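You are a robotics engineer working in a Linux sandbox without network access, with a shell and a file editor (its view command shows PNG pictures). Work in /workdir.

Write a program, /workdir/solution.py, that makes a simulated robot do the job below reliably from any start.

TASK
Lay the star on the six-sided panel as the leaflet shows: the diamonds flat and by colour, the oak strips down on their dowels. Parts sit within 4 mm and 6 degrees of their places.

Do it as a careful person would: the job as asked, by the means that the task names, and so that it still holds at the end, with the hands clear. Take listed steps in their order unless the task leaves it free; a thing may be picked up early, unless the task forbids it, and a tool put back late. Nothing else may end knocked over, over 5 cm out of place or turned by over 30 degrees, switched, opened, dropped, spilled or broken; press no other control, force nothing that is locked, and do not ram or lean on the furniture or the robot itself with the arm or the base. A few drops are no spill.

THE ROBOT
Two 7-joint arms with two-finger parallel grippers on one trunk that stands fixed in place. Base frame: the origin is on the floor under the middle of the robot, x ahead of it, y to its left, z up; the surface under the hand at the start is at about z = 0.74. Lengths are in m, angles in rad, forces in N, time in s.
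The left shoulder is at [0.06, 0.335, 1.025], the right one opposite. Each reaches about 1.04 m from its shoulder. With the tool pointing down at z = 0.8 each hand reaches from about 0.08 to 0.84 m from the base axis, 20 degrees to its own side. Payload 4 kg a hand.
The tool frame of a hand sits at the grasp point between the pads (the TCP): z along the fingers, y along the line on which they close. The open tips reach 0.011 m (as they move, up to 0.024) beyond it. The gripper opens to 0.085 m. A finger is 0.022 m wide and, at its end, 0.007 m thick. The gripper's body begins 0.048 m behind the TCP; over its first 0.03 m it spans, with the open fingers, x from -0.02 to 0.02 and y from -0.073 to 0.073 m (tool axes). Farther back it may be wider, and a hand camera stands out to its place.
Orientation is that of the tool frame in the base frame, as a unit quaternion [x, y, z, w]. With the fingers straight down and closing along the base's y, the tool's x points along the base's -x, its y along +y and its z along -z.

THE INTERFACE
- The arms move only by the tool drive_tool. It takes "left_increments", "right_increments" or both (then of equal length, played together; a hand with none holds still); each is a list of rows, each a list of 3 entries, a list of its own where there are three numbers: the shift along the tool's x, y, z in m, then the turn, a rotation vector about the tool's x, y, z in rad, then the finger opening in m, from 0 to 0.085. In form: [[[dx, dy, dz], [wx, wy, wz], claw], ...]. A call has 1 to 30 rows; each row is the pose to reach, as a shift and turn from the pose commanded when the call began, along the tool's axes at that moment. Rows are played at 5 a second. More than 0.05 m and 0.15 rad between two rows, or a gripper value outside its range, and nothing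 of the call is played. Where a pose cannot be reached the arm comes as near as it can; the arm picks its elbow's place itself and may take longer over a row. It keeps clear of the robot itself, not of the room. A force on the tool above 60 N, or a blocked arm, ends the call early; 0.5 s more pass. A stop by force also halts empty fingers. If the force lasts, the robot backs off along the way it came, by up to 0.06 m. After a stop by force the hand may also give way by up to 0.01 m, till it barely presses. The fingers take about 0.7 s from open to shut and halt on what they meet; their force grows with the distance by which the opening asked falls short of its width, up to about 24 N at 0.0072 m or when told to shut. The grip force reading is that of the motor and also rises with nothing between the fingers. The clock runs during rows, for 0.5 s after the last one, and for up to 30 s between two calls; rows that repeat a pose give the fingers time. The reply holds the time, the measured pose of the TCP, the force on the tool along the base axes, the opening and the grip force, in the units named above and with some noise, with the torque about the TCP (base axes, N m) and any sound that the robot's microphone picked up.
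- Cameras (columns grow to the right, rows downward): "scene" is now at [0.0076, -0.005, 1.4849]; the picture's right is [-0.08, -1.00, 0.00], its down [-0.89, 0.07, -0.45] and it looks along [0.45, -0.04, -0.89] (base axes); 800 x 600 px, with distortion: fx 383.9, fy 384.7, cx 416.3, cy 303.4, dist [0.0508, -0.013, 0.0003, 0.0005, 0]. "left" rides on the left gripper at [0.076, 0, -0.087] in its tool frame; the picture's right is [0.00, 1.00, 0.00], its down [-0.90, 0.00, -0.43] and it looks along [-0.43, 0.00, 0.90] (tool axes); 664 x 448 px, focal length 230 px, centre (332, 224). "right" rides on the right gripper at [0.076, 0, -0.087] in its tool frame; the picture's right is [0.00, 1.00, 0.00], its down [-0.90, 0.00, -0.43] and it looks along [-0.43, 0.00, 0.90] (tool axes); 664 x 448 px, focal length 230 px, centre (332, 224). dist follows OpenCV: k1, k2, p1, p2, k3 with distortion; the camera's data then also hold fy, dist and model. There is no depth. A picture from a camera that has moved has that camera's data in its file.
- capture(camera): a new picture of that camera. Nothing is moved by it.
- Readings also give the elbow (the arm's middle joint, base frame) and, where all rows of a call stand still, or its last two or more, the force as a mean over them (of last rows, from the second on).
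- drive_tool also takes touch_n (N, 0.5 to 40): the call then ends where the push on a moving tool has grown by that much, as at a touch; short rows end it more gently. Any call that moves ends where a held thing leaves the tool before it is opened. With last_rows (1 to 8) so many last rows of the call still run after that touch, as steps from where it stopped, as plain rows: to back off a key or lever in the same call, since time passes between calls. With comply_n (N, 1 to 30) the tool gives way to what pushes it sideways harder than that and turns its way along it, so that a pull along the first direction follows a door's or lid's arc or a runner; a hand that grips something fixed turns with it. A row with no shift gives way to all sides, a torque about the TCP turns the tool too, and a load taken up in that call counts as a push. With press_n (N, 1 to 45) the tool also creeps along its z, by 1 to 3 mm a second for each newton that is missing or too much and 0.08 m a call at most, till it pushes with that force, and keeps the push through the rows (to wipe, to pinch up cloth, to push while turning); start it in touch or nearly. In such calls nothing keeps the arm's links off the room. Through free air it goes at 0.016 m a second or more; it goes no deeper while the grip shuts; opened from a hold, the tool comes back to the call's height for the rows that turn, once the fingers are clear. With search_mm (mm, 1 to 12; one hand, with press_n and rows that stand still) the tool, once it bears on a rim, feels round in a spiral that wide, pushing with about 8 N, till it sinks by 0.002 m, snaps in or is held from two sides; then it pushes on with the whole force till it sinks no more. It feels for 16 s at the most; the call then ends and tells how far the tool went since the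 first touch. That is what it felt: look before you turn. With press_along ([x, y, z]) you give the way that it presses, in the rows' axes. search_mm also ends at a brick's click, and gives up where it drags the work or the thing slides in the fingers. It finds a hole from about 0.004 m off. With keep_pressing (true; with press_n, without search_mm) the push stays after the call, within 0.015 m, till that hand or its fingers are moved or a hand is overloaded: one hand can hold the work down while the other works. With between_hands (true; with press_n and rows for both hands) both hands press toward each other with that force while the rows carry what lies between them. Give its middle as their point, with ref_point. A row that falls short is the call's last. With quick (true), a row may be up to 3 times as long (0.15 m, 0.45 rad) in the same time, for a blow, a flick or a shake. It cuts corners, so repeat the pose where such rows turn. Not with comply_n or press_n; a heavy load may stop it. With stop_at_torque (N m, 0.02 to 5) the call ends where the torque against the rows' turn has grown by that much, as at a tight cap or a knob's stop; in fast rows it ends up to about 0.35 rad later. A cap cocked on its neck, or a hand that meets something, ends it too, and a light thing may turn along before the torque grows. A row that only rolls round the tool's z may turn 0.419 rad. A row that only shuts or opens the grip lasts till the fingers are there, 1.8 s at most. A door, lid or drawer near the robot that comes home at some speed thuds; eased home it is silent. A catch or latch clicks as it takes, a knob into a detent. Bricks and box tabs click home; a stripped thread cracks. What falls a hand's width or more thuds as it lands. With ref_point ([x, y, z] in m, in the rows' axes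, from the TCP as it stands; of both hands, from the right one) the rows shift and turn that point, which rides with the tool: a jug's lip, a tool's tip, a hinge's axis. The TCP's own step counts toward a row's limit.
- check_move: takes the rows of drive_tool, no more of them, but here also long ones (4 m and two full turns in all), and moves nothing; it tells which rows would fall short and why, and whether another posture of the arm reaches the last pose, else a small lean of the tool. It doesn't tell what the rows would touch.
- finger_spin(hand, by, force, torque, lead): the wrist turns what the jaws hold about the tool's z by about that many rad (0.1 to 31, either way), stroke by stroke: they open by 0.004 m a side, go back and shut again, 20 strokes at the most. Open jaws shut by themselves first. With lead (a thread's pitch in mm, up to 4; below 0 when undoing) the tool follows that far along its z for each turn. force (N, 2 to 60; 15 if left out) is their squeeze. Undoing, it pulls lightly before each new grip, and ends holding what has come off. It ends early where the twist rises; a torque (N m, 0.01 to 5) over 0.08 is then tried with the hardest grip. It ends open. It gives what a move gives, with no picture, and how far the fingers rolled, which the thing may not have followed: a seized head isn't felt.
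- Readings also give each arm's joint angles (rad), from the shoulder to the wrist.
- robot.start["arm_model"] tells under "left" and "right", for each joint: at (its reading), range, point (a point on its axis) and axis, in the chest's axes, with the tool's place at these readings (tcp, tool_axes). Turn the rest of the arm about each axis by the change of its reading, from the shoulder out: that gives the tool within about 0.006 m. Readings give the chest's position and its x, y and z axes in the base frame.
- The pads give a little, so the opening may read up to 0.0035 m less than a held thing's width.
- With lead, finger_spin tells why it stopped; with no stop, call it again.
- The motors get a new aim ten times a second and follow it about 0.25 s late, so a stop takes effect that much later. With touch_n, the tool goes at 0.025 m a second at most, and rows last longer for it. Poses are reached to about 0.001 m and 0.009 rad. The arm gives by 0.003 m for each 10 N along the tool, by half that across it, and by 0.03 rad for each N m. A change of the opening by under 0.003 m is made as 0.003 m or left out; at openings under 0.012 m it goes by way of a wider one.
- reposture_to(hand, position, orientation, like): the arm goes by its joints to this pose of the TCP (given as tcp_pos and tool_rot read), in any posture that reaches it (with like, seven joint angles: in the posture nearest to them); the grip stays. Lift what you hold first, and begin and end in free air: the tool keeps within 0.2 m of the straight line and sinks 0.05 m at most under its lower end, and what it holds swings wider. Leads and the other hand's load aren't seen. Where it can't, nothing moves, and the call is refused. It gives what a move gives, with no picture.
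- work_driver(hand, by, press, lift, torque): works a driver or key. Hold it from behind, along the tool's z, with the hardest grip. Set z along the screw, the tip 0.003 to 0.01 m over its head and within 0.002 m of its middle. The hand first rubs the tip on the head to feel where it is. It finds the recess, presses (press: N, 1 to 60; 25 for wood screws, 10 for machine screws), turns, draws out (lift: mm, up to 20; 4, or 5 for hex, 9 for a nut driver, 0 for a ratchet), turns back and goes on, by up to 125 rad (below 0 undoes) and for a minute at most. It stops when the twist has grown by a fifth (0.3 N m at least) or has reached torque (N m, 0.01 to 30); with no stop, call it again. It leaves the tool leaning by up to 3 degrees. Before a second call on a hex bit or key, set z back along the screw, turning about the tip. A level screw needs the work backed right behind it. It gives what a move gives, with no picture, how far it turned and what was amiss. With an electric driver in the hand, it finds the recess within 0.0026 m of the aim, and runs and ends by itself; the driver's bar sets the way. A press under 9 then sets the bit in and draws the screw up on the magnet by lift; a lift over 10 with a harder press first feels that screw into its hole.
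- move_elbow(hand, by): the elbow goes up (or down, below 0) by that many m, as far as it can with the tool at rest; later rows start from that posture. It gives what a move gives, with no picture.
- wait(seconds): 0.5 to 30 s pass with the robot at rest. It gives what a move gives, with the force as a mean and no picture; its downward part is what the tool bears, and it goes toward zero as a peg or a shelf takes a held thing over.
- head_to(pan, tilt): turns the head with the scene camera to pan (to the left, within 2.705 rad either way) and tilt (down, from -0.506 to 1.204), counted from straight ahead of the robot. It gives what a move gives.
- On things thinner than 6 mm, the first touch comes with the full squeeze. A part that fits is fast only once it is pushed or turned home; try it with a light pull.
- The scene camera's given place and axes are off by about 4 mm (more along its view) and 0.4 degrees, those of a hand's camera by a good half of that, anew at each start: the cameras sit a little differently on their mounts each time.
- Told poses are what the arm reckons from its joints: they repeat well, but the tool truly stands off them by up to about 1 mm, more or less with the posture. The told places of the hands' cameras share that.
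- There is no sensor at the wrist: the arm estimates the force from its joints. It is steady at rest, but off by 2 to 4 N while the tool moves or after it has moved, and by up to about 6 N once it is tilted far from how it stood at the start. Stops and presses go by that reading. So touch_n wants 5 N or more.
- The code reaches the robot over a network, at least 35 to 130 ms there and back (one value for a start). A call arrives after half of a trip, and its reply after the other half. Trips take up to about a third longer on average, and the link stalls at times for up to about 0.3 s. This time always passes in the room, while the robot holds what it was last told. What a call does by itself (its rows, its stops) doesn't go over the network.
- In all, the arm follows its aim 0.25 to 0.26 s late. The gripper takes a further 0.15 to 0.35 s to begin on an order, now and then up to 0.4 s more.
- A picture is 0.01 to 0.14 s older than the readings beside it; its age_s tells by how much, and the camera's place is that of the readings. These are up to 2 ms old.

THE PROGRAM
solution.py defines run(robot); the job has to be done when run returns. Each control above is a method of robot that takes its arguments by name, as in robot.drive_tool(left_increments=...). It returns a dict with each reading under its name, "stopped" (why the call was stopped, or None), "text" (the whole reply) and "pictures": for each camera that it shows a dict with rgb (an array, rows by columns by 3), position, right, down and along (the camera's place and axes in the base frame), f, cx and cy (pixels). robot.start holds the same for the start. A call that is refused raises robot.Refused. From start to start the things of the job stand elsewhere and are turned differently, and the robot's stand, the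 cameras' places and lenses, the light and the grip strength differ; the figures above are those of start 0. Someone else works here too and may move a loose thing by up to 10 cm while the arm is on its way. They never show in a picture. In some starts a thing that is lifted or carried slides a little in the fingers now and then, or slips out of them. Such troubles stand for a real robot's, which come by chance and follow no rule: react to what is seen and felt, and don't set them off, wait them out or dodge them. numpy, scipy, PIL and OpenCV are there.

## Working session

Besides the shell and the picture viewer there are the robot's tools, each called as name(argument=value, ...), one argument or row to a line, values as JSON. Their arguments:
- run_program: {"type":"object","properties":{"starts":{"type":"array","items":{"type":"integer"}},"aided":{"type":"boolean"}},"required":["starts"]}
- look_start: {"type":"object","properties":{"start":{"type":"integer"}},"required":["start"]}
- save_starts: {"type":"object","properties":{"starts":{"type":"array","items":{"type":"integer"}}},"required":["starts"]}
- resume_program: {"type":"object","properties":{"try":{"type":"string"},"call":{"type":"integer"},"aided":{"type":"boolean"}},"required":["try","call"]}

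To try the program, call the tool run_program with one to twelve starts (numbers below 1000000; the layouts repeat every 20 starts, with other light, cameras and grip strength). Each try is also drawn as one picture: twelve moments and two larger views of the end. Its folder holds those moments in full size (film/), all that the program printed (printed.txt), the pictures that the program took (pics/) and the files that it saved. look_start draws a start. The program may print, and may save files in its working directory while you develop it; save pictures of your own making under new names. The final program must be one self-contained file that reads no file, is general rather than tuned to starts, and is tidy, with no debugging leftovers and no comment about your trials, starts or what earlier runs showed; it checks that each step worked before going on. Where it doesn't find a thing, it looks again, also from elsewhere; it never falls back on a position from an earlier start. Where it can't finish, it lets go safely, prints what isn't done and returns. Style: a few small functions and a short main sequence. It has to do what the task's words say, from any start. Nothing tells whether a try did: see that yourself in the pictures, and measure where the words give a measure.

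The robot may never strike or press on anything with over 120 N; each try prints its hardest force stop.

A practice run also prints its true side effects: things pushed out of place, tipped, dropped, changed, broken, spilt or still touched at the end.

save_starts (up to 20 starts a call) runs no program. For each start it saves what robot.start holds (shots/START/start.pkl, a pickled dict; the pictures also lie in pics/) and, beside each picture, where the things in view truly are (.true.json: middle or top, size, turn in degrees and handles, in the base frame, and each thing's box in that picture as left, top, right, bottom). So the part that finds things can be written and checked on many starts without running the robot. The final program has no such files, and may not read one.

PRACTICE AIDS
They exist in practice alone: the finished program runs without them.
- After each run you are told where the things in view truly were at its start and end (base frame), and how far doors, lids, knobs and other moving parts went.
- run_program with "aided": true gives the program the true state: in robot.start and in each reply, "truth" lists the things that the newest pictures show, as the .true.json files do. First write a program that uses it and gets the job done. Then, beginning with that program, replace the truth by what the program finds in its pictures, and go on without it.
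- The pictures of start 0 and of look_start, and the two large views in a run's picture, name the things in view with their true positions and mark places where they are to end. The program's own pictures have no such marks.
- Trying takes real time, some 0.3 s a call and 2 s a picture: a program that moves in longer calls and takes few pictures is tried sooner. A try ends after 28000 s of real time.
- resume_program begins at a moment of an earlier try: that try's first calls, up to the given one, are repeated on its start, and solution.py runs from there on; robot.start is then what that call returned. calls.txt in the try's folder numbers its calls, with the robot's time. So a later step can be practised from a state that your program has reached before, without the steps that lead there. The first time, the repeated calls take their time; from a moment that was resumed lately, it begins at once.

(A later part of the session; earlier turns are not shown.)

run_program(
  starts=[6,5],
)

```text
start 6: the program ran to its end; ended at 379 s after 220 calls; force stops 0; side effects: none; picture: runs/006_start6/film.png
truly, at the start (base frame, m): oak edge strip middle [0.64, -0.279, 0.757], turned -55.0 degrees; oak edge strip middle [0.638, 0.04, 0.757], turned -94.0 degrees; oak edge strip middle [0.617, -0.433, 0.757], turned -90.0 degrees; oak edge strip middle [0.645, 0.289, 0.757], turned -118.0 degrees; oak edge strip middle [0.572, -0.363, 0.757], turned -90.0 degrees; oak edge strip middle [0.619, 0.156, 0.757], turned 24.0 degrees; teal diamond middle [0.49, -0.273, 0.757], turned -6.0 degrees; orange diamond middle [0.436, 0.231, 0.757], turned 104.0 degrees; blue diamond middle [0.509, 0.34, 0.757], turned -142.0 degrees; teal diamond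 middle [0.353, -0.463, 0.757], turned 79.0 degrees; orange diamond middle [0.362, 0.106, 0.757], turned 21.0 degrees; blue diamond middle [0.462, -0.365, 0.757], turned 16.0 degrees; cream diamond middle [0.341, -0.163, 0.757], turned 84.0 degrees; cream diamond middle [0.342, -0.313, 0.757], turned 115.0 degrees; cream diamond middle [0.344, 0.291, 0.757], turned 5.0 degrees; cream diamond middle [0.497, 0.1, 0.757], turned 58.0 degrees
truly, at the end (base frame, m): oak edge strip middle [0.532, 0.001, 0.769], turned -30.0 degrees; oak edge strip middle [0.578, -0.078, 0.769], turned -89.0 degrees; oak edge strip middle [0.617, -0.433, 0.757], turned -90.0 degrees; oak edge strip middle [0.645, 0.289, 0.757], turned -118.0 degrees; oak edge strip middle [0.572, -0.363, 0.757], turned -90.0 degrees; oak edge strip middle [0.533, -0.157, 0.769], turned -150.0 degrees; teal diamond middle [0.496, -0.14, 0.777], turned -6.0 degrees; orange diamond middle [0.436, 0.231, 0.757], turned 104.0 degrees; blue diamond middle [0.509, 0.34, 0.757], turned -142.0 degrees; teal diamond middle [0.458, -0.187, 0.77], turned 29.0 degrees; orange diamond middle [0.362, 0.106, 0.757], turned 21.0 degrees; blue diamond middle [0.462, -0.365, 0.757], turned 16.0 degrees; cream diamond middle [0.549, -0.043, 0.769], turned 120.0 degrees; cream diamond middle [0.342, -0.313, 0.757], turned 115.0 degrees; cream diamond middle [0.344, 0.291, 0.757], turned 5.0 degrees; cream diamond middle [0.55, -0.114, 0.769], turned 61.0 degrees
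0.95
   shows teal 91 0.95 60 1.0
  grasp costs [0.52 0.22 0.68 0.38]
  view 45 right
  measure teal [ 489.71 -273.41  756.73    0.42   -0.63   -6.42] roll 0 fit 182 0.86
   shows teal 91 0.94 60 1.0
   shows teal 91 0.8 60 1.0
  grasp costs [0.52 0.22 0.68 0.38]
  gripped 0.0409 [ 0.34 -0.23 -0.36  0.47 -0.03 -0.06]
   short right [ 4.38 12.43 10.62 -0.09  0.02 -0.4 ] [ 1.2 -1.4  0.5] [ 0.01  0.93 -0.88  1.5   0.77  1.1   1.57] stopped in row 9 (right hand): the held thing left the tool; the commanded pose is now the measured one
teal: the hand did not arrive
PLACE 5 teal attempt 1 t 333.9 view 46 cpu 24
  grasp costs [11.07  2.    2.4  10.87]
  view 46 right
   spot teal 0.52 [ 495.  -145.4   -5. ]
teal: the part is not where it was
PLACE 5 teal attempt 2 t 338.3 view 47 cpu 24
  grasp costs [9.11 3.05 3.5  8.96]
  view 47 right
   spot teal 0.42 [ 497.  -139.4    5. ]
  measure teal [ 492.09 -140.99  750.37   -6.8     9.85   -0.5 ] roll 0 fit 25 0.86
   shows teal 26 0.83 18 1.0
  grasp costs [9.9  8.95 9.36 9.71]
  view 48 right
  measure teal [ 495.55 -141.09  749.49   11.42    8.85   -4.53] roll 0 fit 48 0.57
   shows teal 24 0.85 14 1.0
   shows teal 24 0.25 14 1.0
teal: the part could not be made out
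PLACE 5 teal attempt 3 t 344.4 view 49 cpu 25
  grasp costs [9.9  8.95 9.36 9.71]
  view 49 right
teal: the part is not where it was
PLACE 5 teal attempt 4 t 348.7 view 50 cpu 26
  grasp costs [0.85 0.25 0.05]
  view 50 right
   spot teal 0.75 [ 352.83 -462.4    80.  ]
   spot cream 0.73 [ 448.83 -478.4    10.  ]
   spot blue 0.7 [ 460.83 -366.4    15.  ]
  measure teal [ 353.37 -463.66  755.35   -1.28    0.42   78.14] roll 0 fit 114 0.95
   shows teal 114 0.95 60 1.0
  grasp costs [0.86 0.26 0.04]
  view 51 right
  measure teal [ 353.13 -463.64  755.6    -0.94   -0.38   78.32] roll 0 fit 205 0.92
   shows teal 114 0.94 60 1.0
   shows teal 91 0.94 60 1.0
  grasp costs [0.86 0.26 0.04]
  gripped 0.0409 [-0.39  0.68 -0.69 -0.11 -0.35  0.09]
   short right [ 59.25 -24.33  10.67   0.18   0.04  12.11] [ 0.6 -0.1 -0.8] [ 0.15  0.71 -0.43  1.67  0.38  0.86  0.01] stopped in row 15 (right hand): the held thing left the tool; the commanded pose is now the measured one
teal: the hand did not arrive
PLACE 5 teal attempt 5 t 371.9 view 52 cpu 27
  grasp costs [0.95 0.35 0.05]
  view 52 right
   spot cream 0.68 [ 339.16 -318.04  -65.  ]
   spot oak 0.46 [ 567.16 -362.04  -90.  ]
   spot teal 0.31 [ 463.16 -192.04   25.  ]
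teal: the part is not where it was
laid 5

start 5: the program ran to its end; ended at 250 s after 138 calls; force stops 0; side effects: none; picture: runs/006_start5/film.png
truly, at the start (base frame, m): oak edge strip middle [0.667, -0.134, 0.748], turned 89.0 degrees; oak edge strip middle [0.669, 0.291, 0.748], turned 97.0 degrees; oak edge strip middle [0.662, -0.286, 0.755], turned -162.0 degrees; oak edge strip middle [0.628, 0.451, 0.757], turned 178.0 degrees; oak edge strip middle [0.572, -0.213, 0.757], turned -90.0 degrees; oak edge strip middle [0.572, 0.357, 0.757], turned -90.0 degrees; teal diamond middle [0.49, -0.123, 0.757], turned -6.0 degrees; orange diamond middle [0.385, 0.362, 0.757], turned 1.0 degrees; blue diamond middle [0.49, 0.457, 0.757], turned -5.0 degrees; teal diamond middle [0.379, -0.348, 0.757], turned 33.0 degrees; orange diamond middle [0.385, 0.267, 0.757], turned -4.0 degrees; blue diamond middle [0.49, -0.218, 0.757], turned 3.0 degrees; cream diamond middle [0.338, -0.117, 0.757], turned 85.0 degrees; cream diamond middle [0.353, -0.251, 0.757], turned 156.0 degrees; cream diamond middle [0.385, 0.457, 0.757], turned -2.0 degrees; cream diamond middle [0.49, 0.267, 0.757], turned 5.0 degrees
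truly, at the end (base frame, m): oak edge strip middle [0.577, 0.072, 0.769], turned -91.0 degrees; oak edge strip middle [0.473, 0.411, 0.757], turned 0.0 degrees; oak edge strip middle [0.662, -0.286, 0.755], turned -162.0 degrees; oak edge strip middle [0.628, 0.451, 0.757], turned 178.0 degrees; oak edge strip middle [0.574, -0.168, 0.757], turned 0.0 degrees; oak edge strip middle [0.532, 0.151, 0.769], turned -30.0 degrees; teal diamond middle [0.49, -0.123, 0.757], turned -6.0 degrees; orange diamond middle [0.385, 0.362, 0.757], turned 1.0 degrees; blue diamond middle [0.49, 0.459, 0.757], turned -5.0 degrees; teal diamond middle [0.379, -0.348, 0.757], turned 33.0 degrees; orange diamond middle [0.385, 0.267, 0.757], turned -4.0 degrees; blue diamond middle [0.49, -0.218, 0.757], turned 3.0 degrees; cream diamond middle [0.338, -0.117, 0.757], turned 85.0 degrees; cream diamond middle [0.353, -0.251, 0.757], turned 156.0 degrees; cream diamond middle [0.385, 0.457, 0.757], turned -2.0 degrees; cream diamond middle [0.49, 0.267, 0.757], turned 5.0 degrees
w 28 cpu 19
  grasp costs [0.06 0.36 0.36 0.96 1.26 1.26]
  view 28 right
   spot teal 0.77 [ 489.28 -123.     -5.  ]
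   spot oak 0.75 [ 573.28 -127.    -90.  ]
   holes [[None], [np.float32(-0.020010412)]]
  measure oak [ 575.1  -126.87  753.28    1.36   -8.33  -91.17] roll 0 fit 99 0.88
   shows oak 99 0.87 62 1.0
  grasp costs [0.06 0.36 0.36 0.96 1.26 1.26]
  view 29 right
   holes [[None, None], [np.float32(-0.019172192), np.float32(-0.02443719)]]
  measure oak [ 573.69 -126.74  755.95    0.84   -1.37  -89.82] roll 0 fit 203 0.75
   shows oak 116 0.73 62 1.0
   shows oak 87 0.78 62 0.38
oak: the part could not be made out
PLACE 2 oak attempt 4 t 216.2 view 30 cpu 20
  grasp costs [0.06 0.36 0.36 0.96 1.26 1.26]
  view 30 right
   spot teal 0.76 [ 489.1  -122.87   -5.  ]
   spot oak 0.73 [ 573.1  -126.87  -90.  ]
   holes [[None], [np.float32(-0.018327653)]]
  measure oak [ 575.32 -126.98  752.89    1.08   -8.18  -91.2 ] roll 0 fit 99 0.87
   shows oak 99 0.84 62 1.0
  grasp costs [0.06 0.36 0.36 0.96 1.26 1.26]
  view 31 right
   holes [[None, None], [np.float32(-0.018294275), np.float32(-0.020793557)]]
  measure oak [ 573.77 -126.63  756.26    0.88   -0.95  -89.83] roll 0 fit 203 0.77
   shows oak 116 0.74 62 1.0
   shows oak 87 0.81 62 0.37
oak: the part could not be made out
PLACE 2 oak attempt 5 t 222.5 view 32 cpu 21
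  grasp costs [0.06 0.36 0.36 0.96 1.26 1.26]
  view 32 right
   spot teal 0.77 [ 489.32 -122.98   -5.  ]
   spot oak 0.75 [ 573.32 -126.98  -90.  ]
   holes [[None], [np.float32(-0.018841028)]]
  measure oak [ 574.77 -127.02  753.21    1.37   -7.79  -91.04] roll 0 fit 99 0.89
   shows oak 99 0.88 62 1.0
  grasp costs [0.06 0.36 0.36 0.96 1.26 1.26]
  view 33 right
   holes [[None, None], [np.float32(-0.019991517), np.float32(-0.025019288)]]
  measure oak [ 573.68 -127.11  755.13    0.23   -1.53  -90.07] roll 0 fit 186 0.8
   shows oak 116 0.67 62 1.0
   shows oak 87 0.85 62 0.42
  grasp costs [0.05 0.35 0.35 0.95 1.25 1.25]
  gripped 0.0159 [-0.19 -0.58  0.33  0.08  0.41 -0.08]
  view 34 right
  hold [-0.11 -0.06 26.25  0.01 -0.25 -0.13] [25.7   3.48 20.89 22.66 14.62 13.71] 0.0159
   shows oak 70 0.72 62 0.68
  panel [485.92  72.7  760.97  -0.02  -0.    -0.67] 186 0.43
   short right [ 0.51 -0.05 11.05  0.08  0.19 -0.11] [-1.   1.1  1.5] [-0.02  0.93 -0.58  1.47  0.58  0.93  2.4 ] stopped in row 15 (right hand): the force on the tool changed by as much as was asked; the commanded pose now 
oak: the panel is not where it was
laid 2
```

```bash
cd /workdir; ls -la . src runs runs/006*; wc -l src/*.py
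```

```text
.:
total 152
drwxr-xr-x  7 agent agent  4096 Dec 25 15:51 .
drwxr-xr-x 22 root  root   4096 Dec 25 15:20 ..
-rw-r--r--  1 agent agent   189 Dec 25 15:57 build.sh
-rw-r--r--  1 agent agent   749 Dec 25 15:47 dbg.py
-rw-r--r--  1 agent agent 39743 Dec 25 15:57 lib.py
-rw-r--r--  1 agent agent   885 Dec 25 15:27 lib0.py
-rw-r--r--  1 agent agent  3002 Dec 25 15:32 m1.py
-rw-r--r--  1 agent agent  2439 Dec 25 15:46 m2.py
-rw-r--r--  1 agent agent   388 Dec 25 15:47 m3.py
drwxr-xr-x  2 agent agent  4096 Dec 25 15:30 pics
drwxr-xr-x  8 agent agent  4096 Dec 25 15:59 runs
-rw-r--r--  1 agent agent   677 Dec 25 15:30 sheet.py
drwxr-xr-x 22 agent agent  4096 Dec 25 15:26 shots
-rw-r--r--  1 agent agent 39743 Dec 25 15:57 solution.py
drwxr-xr-x  2 agent agent  4096 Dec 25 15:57 src
drwxr-xr-x  3 agent agent  4096 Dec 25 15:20 start0
-rw-r--r--  1 agent agent   678 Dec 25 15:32 t1.py
-rw-r--r--  1 agent agent  1984 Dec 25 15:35 t2.py
-rw-r--r--  1 agent agent  2099 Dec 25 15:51 t3.py
-rw-r--r--  1 agent agent   216 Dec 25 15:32 x.npy

runs:
total 32
drwxr-xr-x 8 agent agent 4096 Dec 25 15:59 .
drwxr-xr-x 7 agent agent 4096 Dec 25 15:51 ..
drwxr-xr-x 4 agent agent 4096 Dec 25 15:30 002_start0
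drwxr-xr-x 4 agent agent 4096 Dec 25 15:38 003_start0
drwxr-xr-x 4 agent agent 4096 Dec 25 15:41 004_start0
drwxr-xr-x 4 agent agent 4096 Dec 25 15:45 005_start0
drwxr-xr-x 4 agent agent 4096 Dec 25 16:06 006_start5
drwxr-xr-x 4 agent agent 4096 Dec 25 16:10 006_start6

runs/006_start5:
total 1420
drwxr-xr-x 4 agent agent    4096 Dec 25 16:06 .
drwxr-xr-x 8 agent agent    4096 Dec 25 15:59 ..
-rw-r--r-- 1 agent agent    2909 Jan  1  1970 calls.txt
drwxr-xr-x 2 agent agent    4096 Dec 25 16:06 film
-rw-r--r-- 1 agent agent 1357970 Jan  1  1970 film.png
drwxr-xr-x 2 agent agent    4096 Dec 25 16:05 pics
-rw-r--r-- 1 agent agent   11636 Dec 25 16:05 printed.txt
-rw-r--r-- 1 agent agent   39743 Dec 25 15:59 solution.py
-rw-r--r-- 1 agent agent   18266 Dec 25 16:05 views.pkl

runs/006_start6:
total 1428
drwxr-xr-x 4 agent agent    4096 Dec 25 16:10 .
drwxr-xr-x 8 agent agent    4096 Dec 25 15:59 ..
-rw-r--r-- 1 agent agent    4739 Jan  1  1970 calls.txt
drwxr-xr-x 2 agent agent    4096 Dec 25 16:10 film
-rw-r--r-- 1 agent agent 1341309 Jan  1  1970 film.png
drwxr-xr-x 2 agent agent    4096 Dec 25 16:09 pics
-rw-r--r-- 1 agent agent   16601 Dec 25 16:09 printed.txt
-rw-r--r-- 1 agent agent   39743 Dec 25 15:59 solution.py
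-rw-r--r-- 1 agent agent   27068 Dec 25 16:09 views.pkl

src:
total 84
drwxr-xr-x 2 agent agent  4096 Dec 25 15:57 .
drwxr-xr-x 7 agent agent  4096 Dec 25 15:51 ..
-rw-r--r-- 1 agent agent  4111 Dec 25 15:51 a_geom.py
-rw-r--r-- 1 agent agent  8259 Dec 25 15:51 b_vision.py
-rw-r--r-- 1 agent agent  9743 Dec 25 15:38 c0.py
-rw-r--r-- 1 agent agent  3639 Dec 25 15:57 c_parts.py
-rw-r--r-- 1 agent agent  3207 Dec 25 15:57 d_hand.py
-rw-r--r-- 1 agent agent   409 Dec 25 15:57 dev.py
-rw-r--r-- 1 agent agent  3434 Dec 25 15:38 e1.py
-rw-r--r-- 1 agent agent  2814 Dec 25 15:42 e2.py
-rw-r--r-- 1 agent agent 17352 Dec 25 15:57 e_job.py
-rw-r--r-- 1 agent agent  2766 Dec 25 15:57 f_main.py
  111 src/a_geom.py
  145 src/b_vision.py
  218 src/c0.py
   74 src/c_parts.py
   70 src/d_hand.py
   10 src/dev.py
   55 src/e1.py
   43 src/e2.py
  360 src/e_job.py
   72 src/f_main.py
 1158 total
```

```bash
cd /workdir; cat src/a_geom.py src/b_vision.py src/c_parts.py
```

```text
"""Lays the star top of the plant stand, step by step as its leaflet shows."""
from dataclasses import dataclass

import cv2
import numpy as np
from scipy.spatial.transform import Rotation

inv, norm = np.linalg.inv, np.linalg.norm


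# ---------------------------------------------------------------- geometry (metres, degrees, 4 x 4 poses)

def frame(x=0.0, y=0.0, z=0.0, rx=0.0, ry=0.0, rz=0.0):
    """The pose with this shift and this rotation vector."""
    pose = np.eye(4)
    pose[:3, :3] = cv2.Rodrigues(np.radians([rx, ry, rz]))[0]
    pose[:3, 3] = x, y, z
    return pose


def numbers(pose):
    """The six numbers from which frame() builds this pose."""
    return np.r_[pose[:3, 3], Rotation.from_matrix(pose[:3, :3]).as_rotvec(degrees=True)]


def apply(pose, points):
    return np.asarray(points) @ pose[:3, :3].T + pose[:3, 3]


def yaw_of(pose):
    return np.degrees(np.arctan2(pose[1, 0], pose[0, 0]))


def tilt_of(pose):
    return np.degrees(np.arccos(np.clip(pose[2, 2], -1, 1)))


def apart(a, b):
    """The level distance between two poses."""
    return norm(a[:2, 3] - b[:2, 3])


def ramp(value, low, high):
    return np.clip((value - low) / (high - low), 0, 1)


class Prism:
    """A convex upright solid, with sample points along its edges."""

    def __init__(self, outline, low, high):
        self.outline = np.array(outline, float)
        n = len(outline)
        top, foot = np.c_[outline, np.full(n, high)], np.c_[outline, np.full(n, low)]
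        sides = np.cross(np.roll(top, -1, 0) - top, [0, 0, 1])
        self.corners = np.r_[top, foot]
        self.normals = np.r_[sides / norm(sides, axis=1)[:, None], [[0, 0, 1], [0, 0, -1]]]
        self.offsets = (self.corners @ self.normals.T).max(0)
        points, along, faces = [], [], []
        for i in range(n):
            j = (i + 1) % n
            for a, b, pair in (top[i], top[j], (i, n)), (foot[i], foot[j], (i, n + 1)), (top[j], foot[j], (i, j)):
                count = int(np.sqrt(norm(b - a)) * 70)
                points += list(np.linspace(a, b, count + 2)[1:-1])
                along += [(b - a) / norm(b - a)] * count
                faces += [pair] * count
        self.points, self.along, self.faces = np.array(points), np.array(along), np.array(faces)

    def distance(self, pose, points):
        """How far each point lies outside the solid (below 0: inside)."""
        return (apply(inv(pose), points) @ self.normals.T - self.offsets).max(-1)

    def hides(self, pose, eye, points, margin):
        """Which points the solid, grown by the margin, hides from the eye."""
        back = inv(pose)
        start = apply(back, eye)
        rate = (apply(back, points) - start) @ self.normals.T + 1e-12
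        reach = (self.offsets + margin - self.normals @ start) / rate
        return np.where(rate < 0, reach, 0).max(1) < np.where(rate > 0, reach, 1).min(1).clip(None, 1)


def box(x, ys, low, high):
    return Prism([(-x, min(ys)), (x, min(ys)), (x, max(ys)), (-x, max(ys))], low, high)


# ---------------------------------------------------------------- the kit, the leaflet and the gripper

THICK = 0.016
DOWEL_HEIGHT = 0.008
PANEL = Prism([apply(frame(rz=30 + 60 * k), [0.1147, 0, 0])[:2] for k in range(6)], -0.012, 0)
DIAMOND = Prism([(0.0408, 0), (0, 0.02355), (-0.0408, 0), (0, -0.02355)], -THICK / 2, THICK / 2)
STRIP = Prism([(0.057, 0.008), (-0.057, 0.008), (-0.0478, -0.008), (0.0478, -0.008)], -THICK / 2, THICK / 2)
DOWN = frame(ry=180)


def shape_of(kind):
    return {"panel": PANEL, "oak": STRIP}.get(kind, DIAMOND)


def tip_reach(width):
    """How far the fingertips reach beyond the tool's centre at this opening."""
    return np.interp(width, [0.02, 0.041, 0.06, 0.085], [0.024, 0.023, 0.0195, 0.011])


def fingers(width):
    """The two fingers as boxes in the tool's frame."""
    tip = tip_reach(width)
    tiers = (0.011, 0.0075, tip), (0.013, 0.014, tip - 0.02), (0.02, 0.035, tip - 0.04)
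    return [box(x, (s * width / 2, s * (width / 2 + thick)), -0.06, end) for x, thick, end in tiers for s in (1, -1)]


PALM = box(0.02, (-0.075, 0.075), -0.1, -0.045)


# ---------------------------------------------------------------- seeing

class View:
    """A picture with its camera. The mount corrects the camera's told place; the tool's fingers hide part of it."""

    def __init__(self, picture, mount=np.eye(4), grey=(1, 1, 1), tool=None, width=0.0):
        self.told = frame(*picture["position"])
        axes = np.c_[picture["right"], picture["down"], picture["along"]]
        self.told[:3, :3] = Rotation.from_matrix(axes).as_matrix()
        self.pose, self.grey = self.told @ mount, np.array(grey, np.float32)
        self.focal = np.array([picture["f"], picture.get("fy", picture["f"])])
        self.centre = np.array([picture["cx"], picture["cy"]]) - 0.5
        self.radial = picture.get("dist", [0, 0])[:2]
        self.image = cv2.GaussianBlur(picture["rgb"].astype(np.float32), (0, 0), 0.6)
        self.hiders = [] if tool is None else [(solid, tool, 0.001) for solid in [PALM, *fingers(width)]]

    def pixels(self, local):
        flat = local[..., :2] / np.maximum(local[..., 2:], 0.01)
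        r2 = np.minimum((flat ** 2).sum(-1, keepdims=True), 3)
        return flat * (1 + self.radial[0] * r2 + self.radial[1] * r2 ** 2) * self.focal + self.centre

    def project(self, points):
        return self.pixels(apply(inv(self.pose), points))

    def sample(self, uv):
        uv = np.array(uv, np.float32, ndmin=3)
        return cv2.remap(self.image, uv[..., 0], uv[..., 1], cv2.INTER_LINEAR, borderMode=cv2.BORDER_REPLICATE)

    def sees(self, points, hiders=()):
        uv = self.project(points)
        seen = ((uv > 4) & (uv < np.array(self.image.shape[1::-1]) - 5)).all(1)
        for solid, pose, margin in [*self.hiders, *hiders]:
            seen[seen] = ~solid.hides(pose, self.pose[:3, 3], points[seen], margin)
        return seen

    def colours(self, points, hiders=()):
        """The colours of those points that can be seen."""
        return self.sample(self.project(points))[0][self.sees(points, hiders)]


def likeness(rgb, grey, kind):
    """How well colours fit a kind of part, from 0 to 1, given the camera's grey."""
    red, green, blue = np.moveaxis(np.log(rgb / grey + 3), -1, 0)
    redder, yellower = red - green, green - blue
    teal, orange = ramp(-redder, 0.25, 0.45), ramp(redder - 0.6 * yellower, 0.1, 0.16)
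    if kind == "cream":
        pale = np.maximum(ramp(yellower, 0.08, 0.13), ramp(rgb[..., 1], 235, 250))
        return pale * ramp(-yellower, -0.33, -0.27) * ramp(-redder, -0.17, -0.12) * (1 - teal)
    return {"teal": teal, "orange": orange, "blue": ramp(-yellower, 0.08, 0.17) * (1 - teal),
            "oak": ramp(redder + yellower, 0.6, 0.74) * (1 - orange), "panel": ramp(rgb.max(-1), 60, 150)}[kind]


def spot(view, kinds, centre, half, hiders=(), cell=0.002):
    """Rough poses of things whose tops lie in a level square: (score, kind, pose), best first."""
    ticks = np.arange(-half, half, cell)
    grid = np.stack(np.meshgrid(ticks, ticks, 0.0, indexing="ij"), -1)[:, :, 0] + centre
    seen = view.sees(grid.reshape(-1, 3), hiders).reshape(grid.shape[:2])
    rgb = view.sample(view.project(grid))
    down, right = np.gradient(np.log(rgb + 30), axis=(0, 1))
    edges = ((down + 1j * right) ** 2).sum(-1)
    edges = edges / (abs(edges) + 0.003) * cv2.erode(seen.astype(np.uint8), None)
    layers = [cv2.GaussianBlur(part.astype(np.float32), (0, 0), 0.8) for part in (edges.real, edges.imag)]
    found = []
    for kind in kinds:
        shape = shape_of(kind)
        colour = (likeness(rgb, view.grey, kind) * seen).astype(np.float32)
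        yaws = np.arange(-30, 30, 3) if kind == "panel" else np.arange(-90, 90, 5)
        scores = np.array([match_outline(layers, colour, shape, yaw, cell) for yaw in yaws])
        best = scores.max(0)
        for i, j in np.argwhere((best > 0.15) & (best == cv2.dilate(best, np.ones((11, 11))))):
            top = frame(*grid[i, j], rz=yaws[scores[:, i, j].argmax()])
            found.append((best[i, j], kind, top @ frame(z=-shape.corners[0, 2])))
    return sorted(found, key=lambda item: -item[0])


def match_outline(layers, colour, shape, yaw, cell):
    """At every cell, how well the top face, turned so, meets edges along its rim and its colour within."""
    turn, rim = frame(rz=yaw), shape.faces[:, 1] == len(shape.outline)
    radius = int(norm(shape.outline, axis=1).max() / cell) + 2
    cells = np.rint(apply(turn, shape.points[rim])[:, :2] / cell).astype(int) + radius
    along = apply(turn, shape.along[rim])
    wanted = np.zeros((2 * radius + 1,) * 2, complex)
    np.add.at(wanted, tuple(cells.T), -(along[:, 0] + 1j * along[:, 1]) ** 2 / len(cells))
    face = cv2.fillConvexPoly(np.zeros(wanted.shape, np.float32), cv2.convexHull(cells[:, ::-1].astype(np.int32)), 1)
    real, imaginary, inside = (cv2.filter2D(layer, -1, kernel, borderType=cv2.BORDER_CONSTANT) for layer, kernel in
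                               zip([*layers, colour], (wanted.real, wanted.imag, face / face.sum())))
    return (real + imaginary) * inside


def match_edges(view, shape, seen_as, reach, hiders):
    """For a shape posed in the camera's frame: its edge points in sight, their normals in the picture,
    the picture's edges within reach of them, and how clear these are."""
    eye = inv(seen_as)[:3, 3]
    breadth = (shape.normals @ eye - shape.offsets) / (eye @ eye) * view.focal[0] * THICK
    keep = (breadth[shape.faces] > 1.5).any(1)
    keep[keep] = view.sees(apply(view.pose @ seen_as, shape.points[keep]), hiders)
    points = shape.points[keep]
    if len(points) == 0:
        return points, points[:, :2], points[:, :2], points[:, 0]
    uv = view.pixels(apply(seen_as, points))
    along = view.pixels(apply(seen_as, points + 0.001 * shape.along[keep])) - uv
    along /= norm(along, axis=1)[:, None] + 1e-9
    across = along[:, ::-1] * [-1, 1]
    steps = np.arange(-reach - 1, reach + 1.01, 0.5)
    line = uv[:, None] + steps[:, None] * across[:, None]
    profile = sum(view.sample(line + k * along[:, None]) for k in (-1.3, 0, 1.3)) / 3
    slope = norm(profile[:, 2:] - profile[:, :-2], axis=2) / (profile[:, 1:-1].max(2) + 60)
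    before, mid, after = slope[:, :-2], slope[:, 1:-1], slope[:, 2:]
    peaks = np.where((mid >= before) & (mid > after), np.minimum(mid, 0.08 + 0.1 * mid), 0)
    peaks *= np.exp(-(steps[2:-2] / reach) ** 2)
    at = np.arange(len(points)), peaks.argmax(1)
    shift = steps[2:-2][at[1]] + 0.25 * ((before - after) / (before - 2 * mid + after - 1e-9))[at].clip(-1, 1)
    return points, across, uv + shift[:, None] * across, ramp(mid[at], 0.015, 0.05) * (peaks[at] > 0)


def fit_edges(sights, spread, reaches):
    """Finds the unknowns that lay shapes' edges on those in the pictures, and how well each edge point then fits.

    A sight is (view, shape, a function from the unknowns to the shape's pose in the camera's frame, hiders).
    The spread says how far each unknown is expected to lie from 0; the reaches are search widths in pixels."""
    spread = np.array(spread, float)
    x = np.zeros(len(spread))

    def misses(values):
        return np.concatenate([((view.pixels(apply(model(values), points)) - edge) * across).sum(1)
                               for (view, _, model, _), (points, across, edge, _) in zip(sights, matches)])

    for reach in reaches:
        matches = [match_edges(view, shape, model(x), reach, hiders) for view, shape, model, hiders in sights]
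        clear, miss = np.concatenate([match[3] for match in matches]), misses(x)
        slopes = np.array([(misses(x + 0.01 * step) - miss) / 0.01 for step in np.diag(spread)])
        change = np.zeros(len(x))
        for scale in reach / np.array([2, 4, 5, 5]):
            weighted = slopes * clear / (1 + ((miss + change @ slopes) / scale) ** 2) / (reach / 2) ** 2
            change = np.linalg.solve(weighted @ slopes.T + np.eye(len(x)), -weighted @ miss - x / spread)
        x = x + change * spread
    return x, clear * np.exp(-(misses(x) / 0.9) ** 2)


def fit_pose(views, shape, guess, spread, hiders=(), reaches=(6, 4, 2.5, 2)):
    sights = [(view, shape, lambda x, seen=inv(view.pose) @ guess: seen @ frame(*x), hiders) for view in views]
    x, fits = fit_edges(sights, spread, reaches)
    return guess @ frame(*x), fits


# ---------------------------------------------------------------- telling how a part lies

@dataclass(eq=False)
class Part:
    kind: str
    pose: np.ndarray

    @property
    def shape(self):
        return shape_of(self.kind)

    @property
    def roll(self):
        """The quarter turns about its length that bring the face now on top to +z."""
        return max((0, 90, 180, -90), key=lambda angle: (self.pose @ frame(rx=angle))[2, 2])

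    @property
    def upright(self):
        return self.pose @ frame(rx=self.roll)


def merit(fits):
    return (fits - 0.35).sum()


def best_fit(views, shape, guesses, spread, hiders=(), hops=8):
    """The best edge fit from several guesses and from hops around the leader."""
    dice = np.random.default_rng(0)
    trials = [fit_pose(views, shape, guess, spread, hiders, (8, 5, 3, 2)) for guess in guesses]
    for _ in range(hops):
        leader = max(trials, key=lambda trial: merit(trial[1]))[0]
        trials.append(fit_pose(views, shape, leader @ frame(*dice.normal(0, 0.6, 6) * spread), spread, hiders))
    return max(trials, key=lambda trial: merit(trial[1]))


def shows(view, part, hiders=()):
    """Whether the part is really there in this view, by its edges and by the colour of its upper face."""
    _, fits = fit_pose([view], part.shape, part.pose, np.full(6, 1e-4), hiders, (2,))
    face = part.shape.points[part.shape.faces[:, 1] == len(part.shape.outline)] * [0.6, 0.6, 1]
    colours = view.colours(apply(part.upright, face), hiders)
    print('   shows', part.kind, len(fits), round(fits.mean(), 2) if len(fits) else 0, len(colours), likeness(colours, view.grey, part.kind).mean().round(2) if len(colours) else 0)  #DBG
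    return len(colours) > 5 and fits.sum() > max(20, 0.45 * len(fits)) \
        and likeness(colours, view.grey, part.kind).mean() > 0.4


def hole_darkness(view, pose):
    """How much darker than the wood a strip's -z face is where the holes belong; None if the face is out of sight."""
    sight = apply(inv(pose), view.pose[:3, 3])
    ring = np.array([apply(frame(rz=angle), [0.0015, 0, -THICK / 2]) for angle in range(0, 360, 45)])
    contrasts = []
    for x in -0.03, 0.03:
        hole, *wood = (view.colours(apply(pose, ring + [x + aside, 0, 0])) for aside in (0, -0.009, 0.009))
        if min(map(len, [hole, *wood])) > 3:
            contrasts.append(1 - hole.mean() / min(patch.mean() for patch in wood))
    return np.mean(contrasts) if contrasts and -sight[2] > 0.25 * norm(sight) else None


def measure(views, part, hiders):
    """The exact pose of a roughly known part. A strip's -z is the face with the holes."""
    turns = [frame(rx=angle) for angle in ((0, 90, 180, -90) if part.kind == "oak" else (0,))]
    leans = [frame(), frame(rx=18), frame(rx=-18), frame(z=-0.007), frame(ry=9), frame(ry=-9)]
    guesses = [part.pose @ lean @ turn for turn in turns for lean in leans]
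    pose, fits = best_fit(views, part.shape, guesses, np.array([0.003, 0.003, 0.004, 12, 6, 3]), hiders)
    other = pose @ frame(ry=180)
    holed = [0.0, 0.0]
    if part.kind == "oak":
        dark = [[hole_darkness(view, side) for view in views] for side in (pose, other)]
        holed = [sum(value - 0.08 for value in side if value is not None) for side in dark]
        print('   holes', dark)  #DBG
    found = Part(part.kind, pose if holed[0] + 0.001 * pose[2, 2] > holed[1] + 0.001 * other[2, 2] else other)
    print('  measure', part.kind, mm(found.upright), 'roll', found.roll, 'fit', len(fits), fits.mean().round(2) if len(fits) else 0)  #DBG
    return found if all(shows(view, found, hiders) for view in views) else None
```

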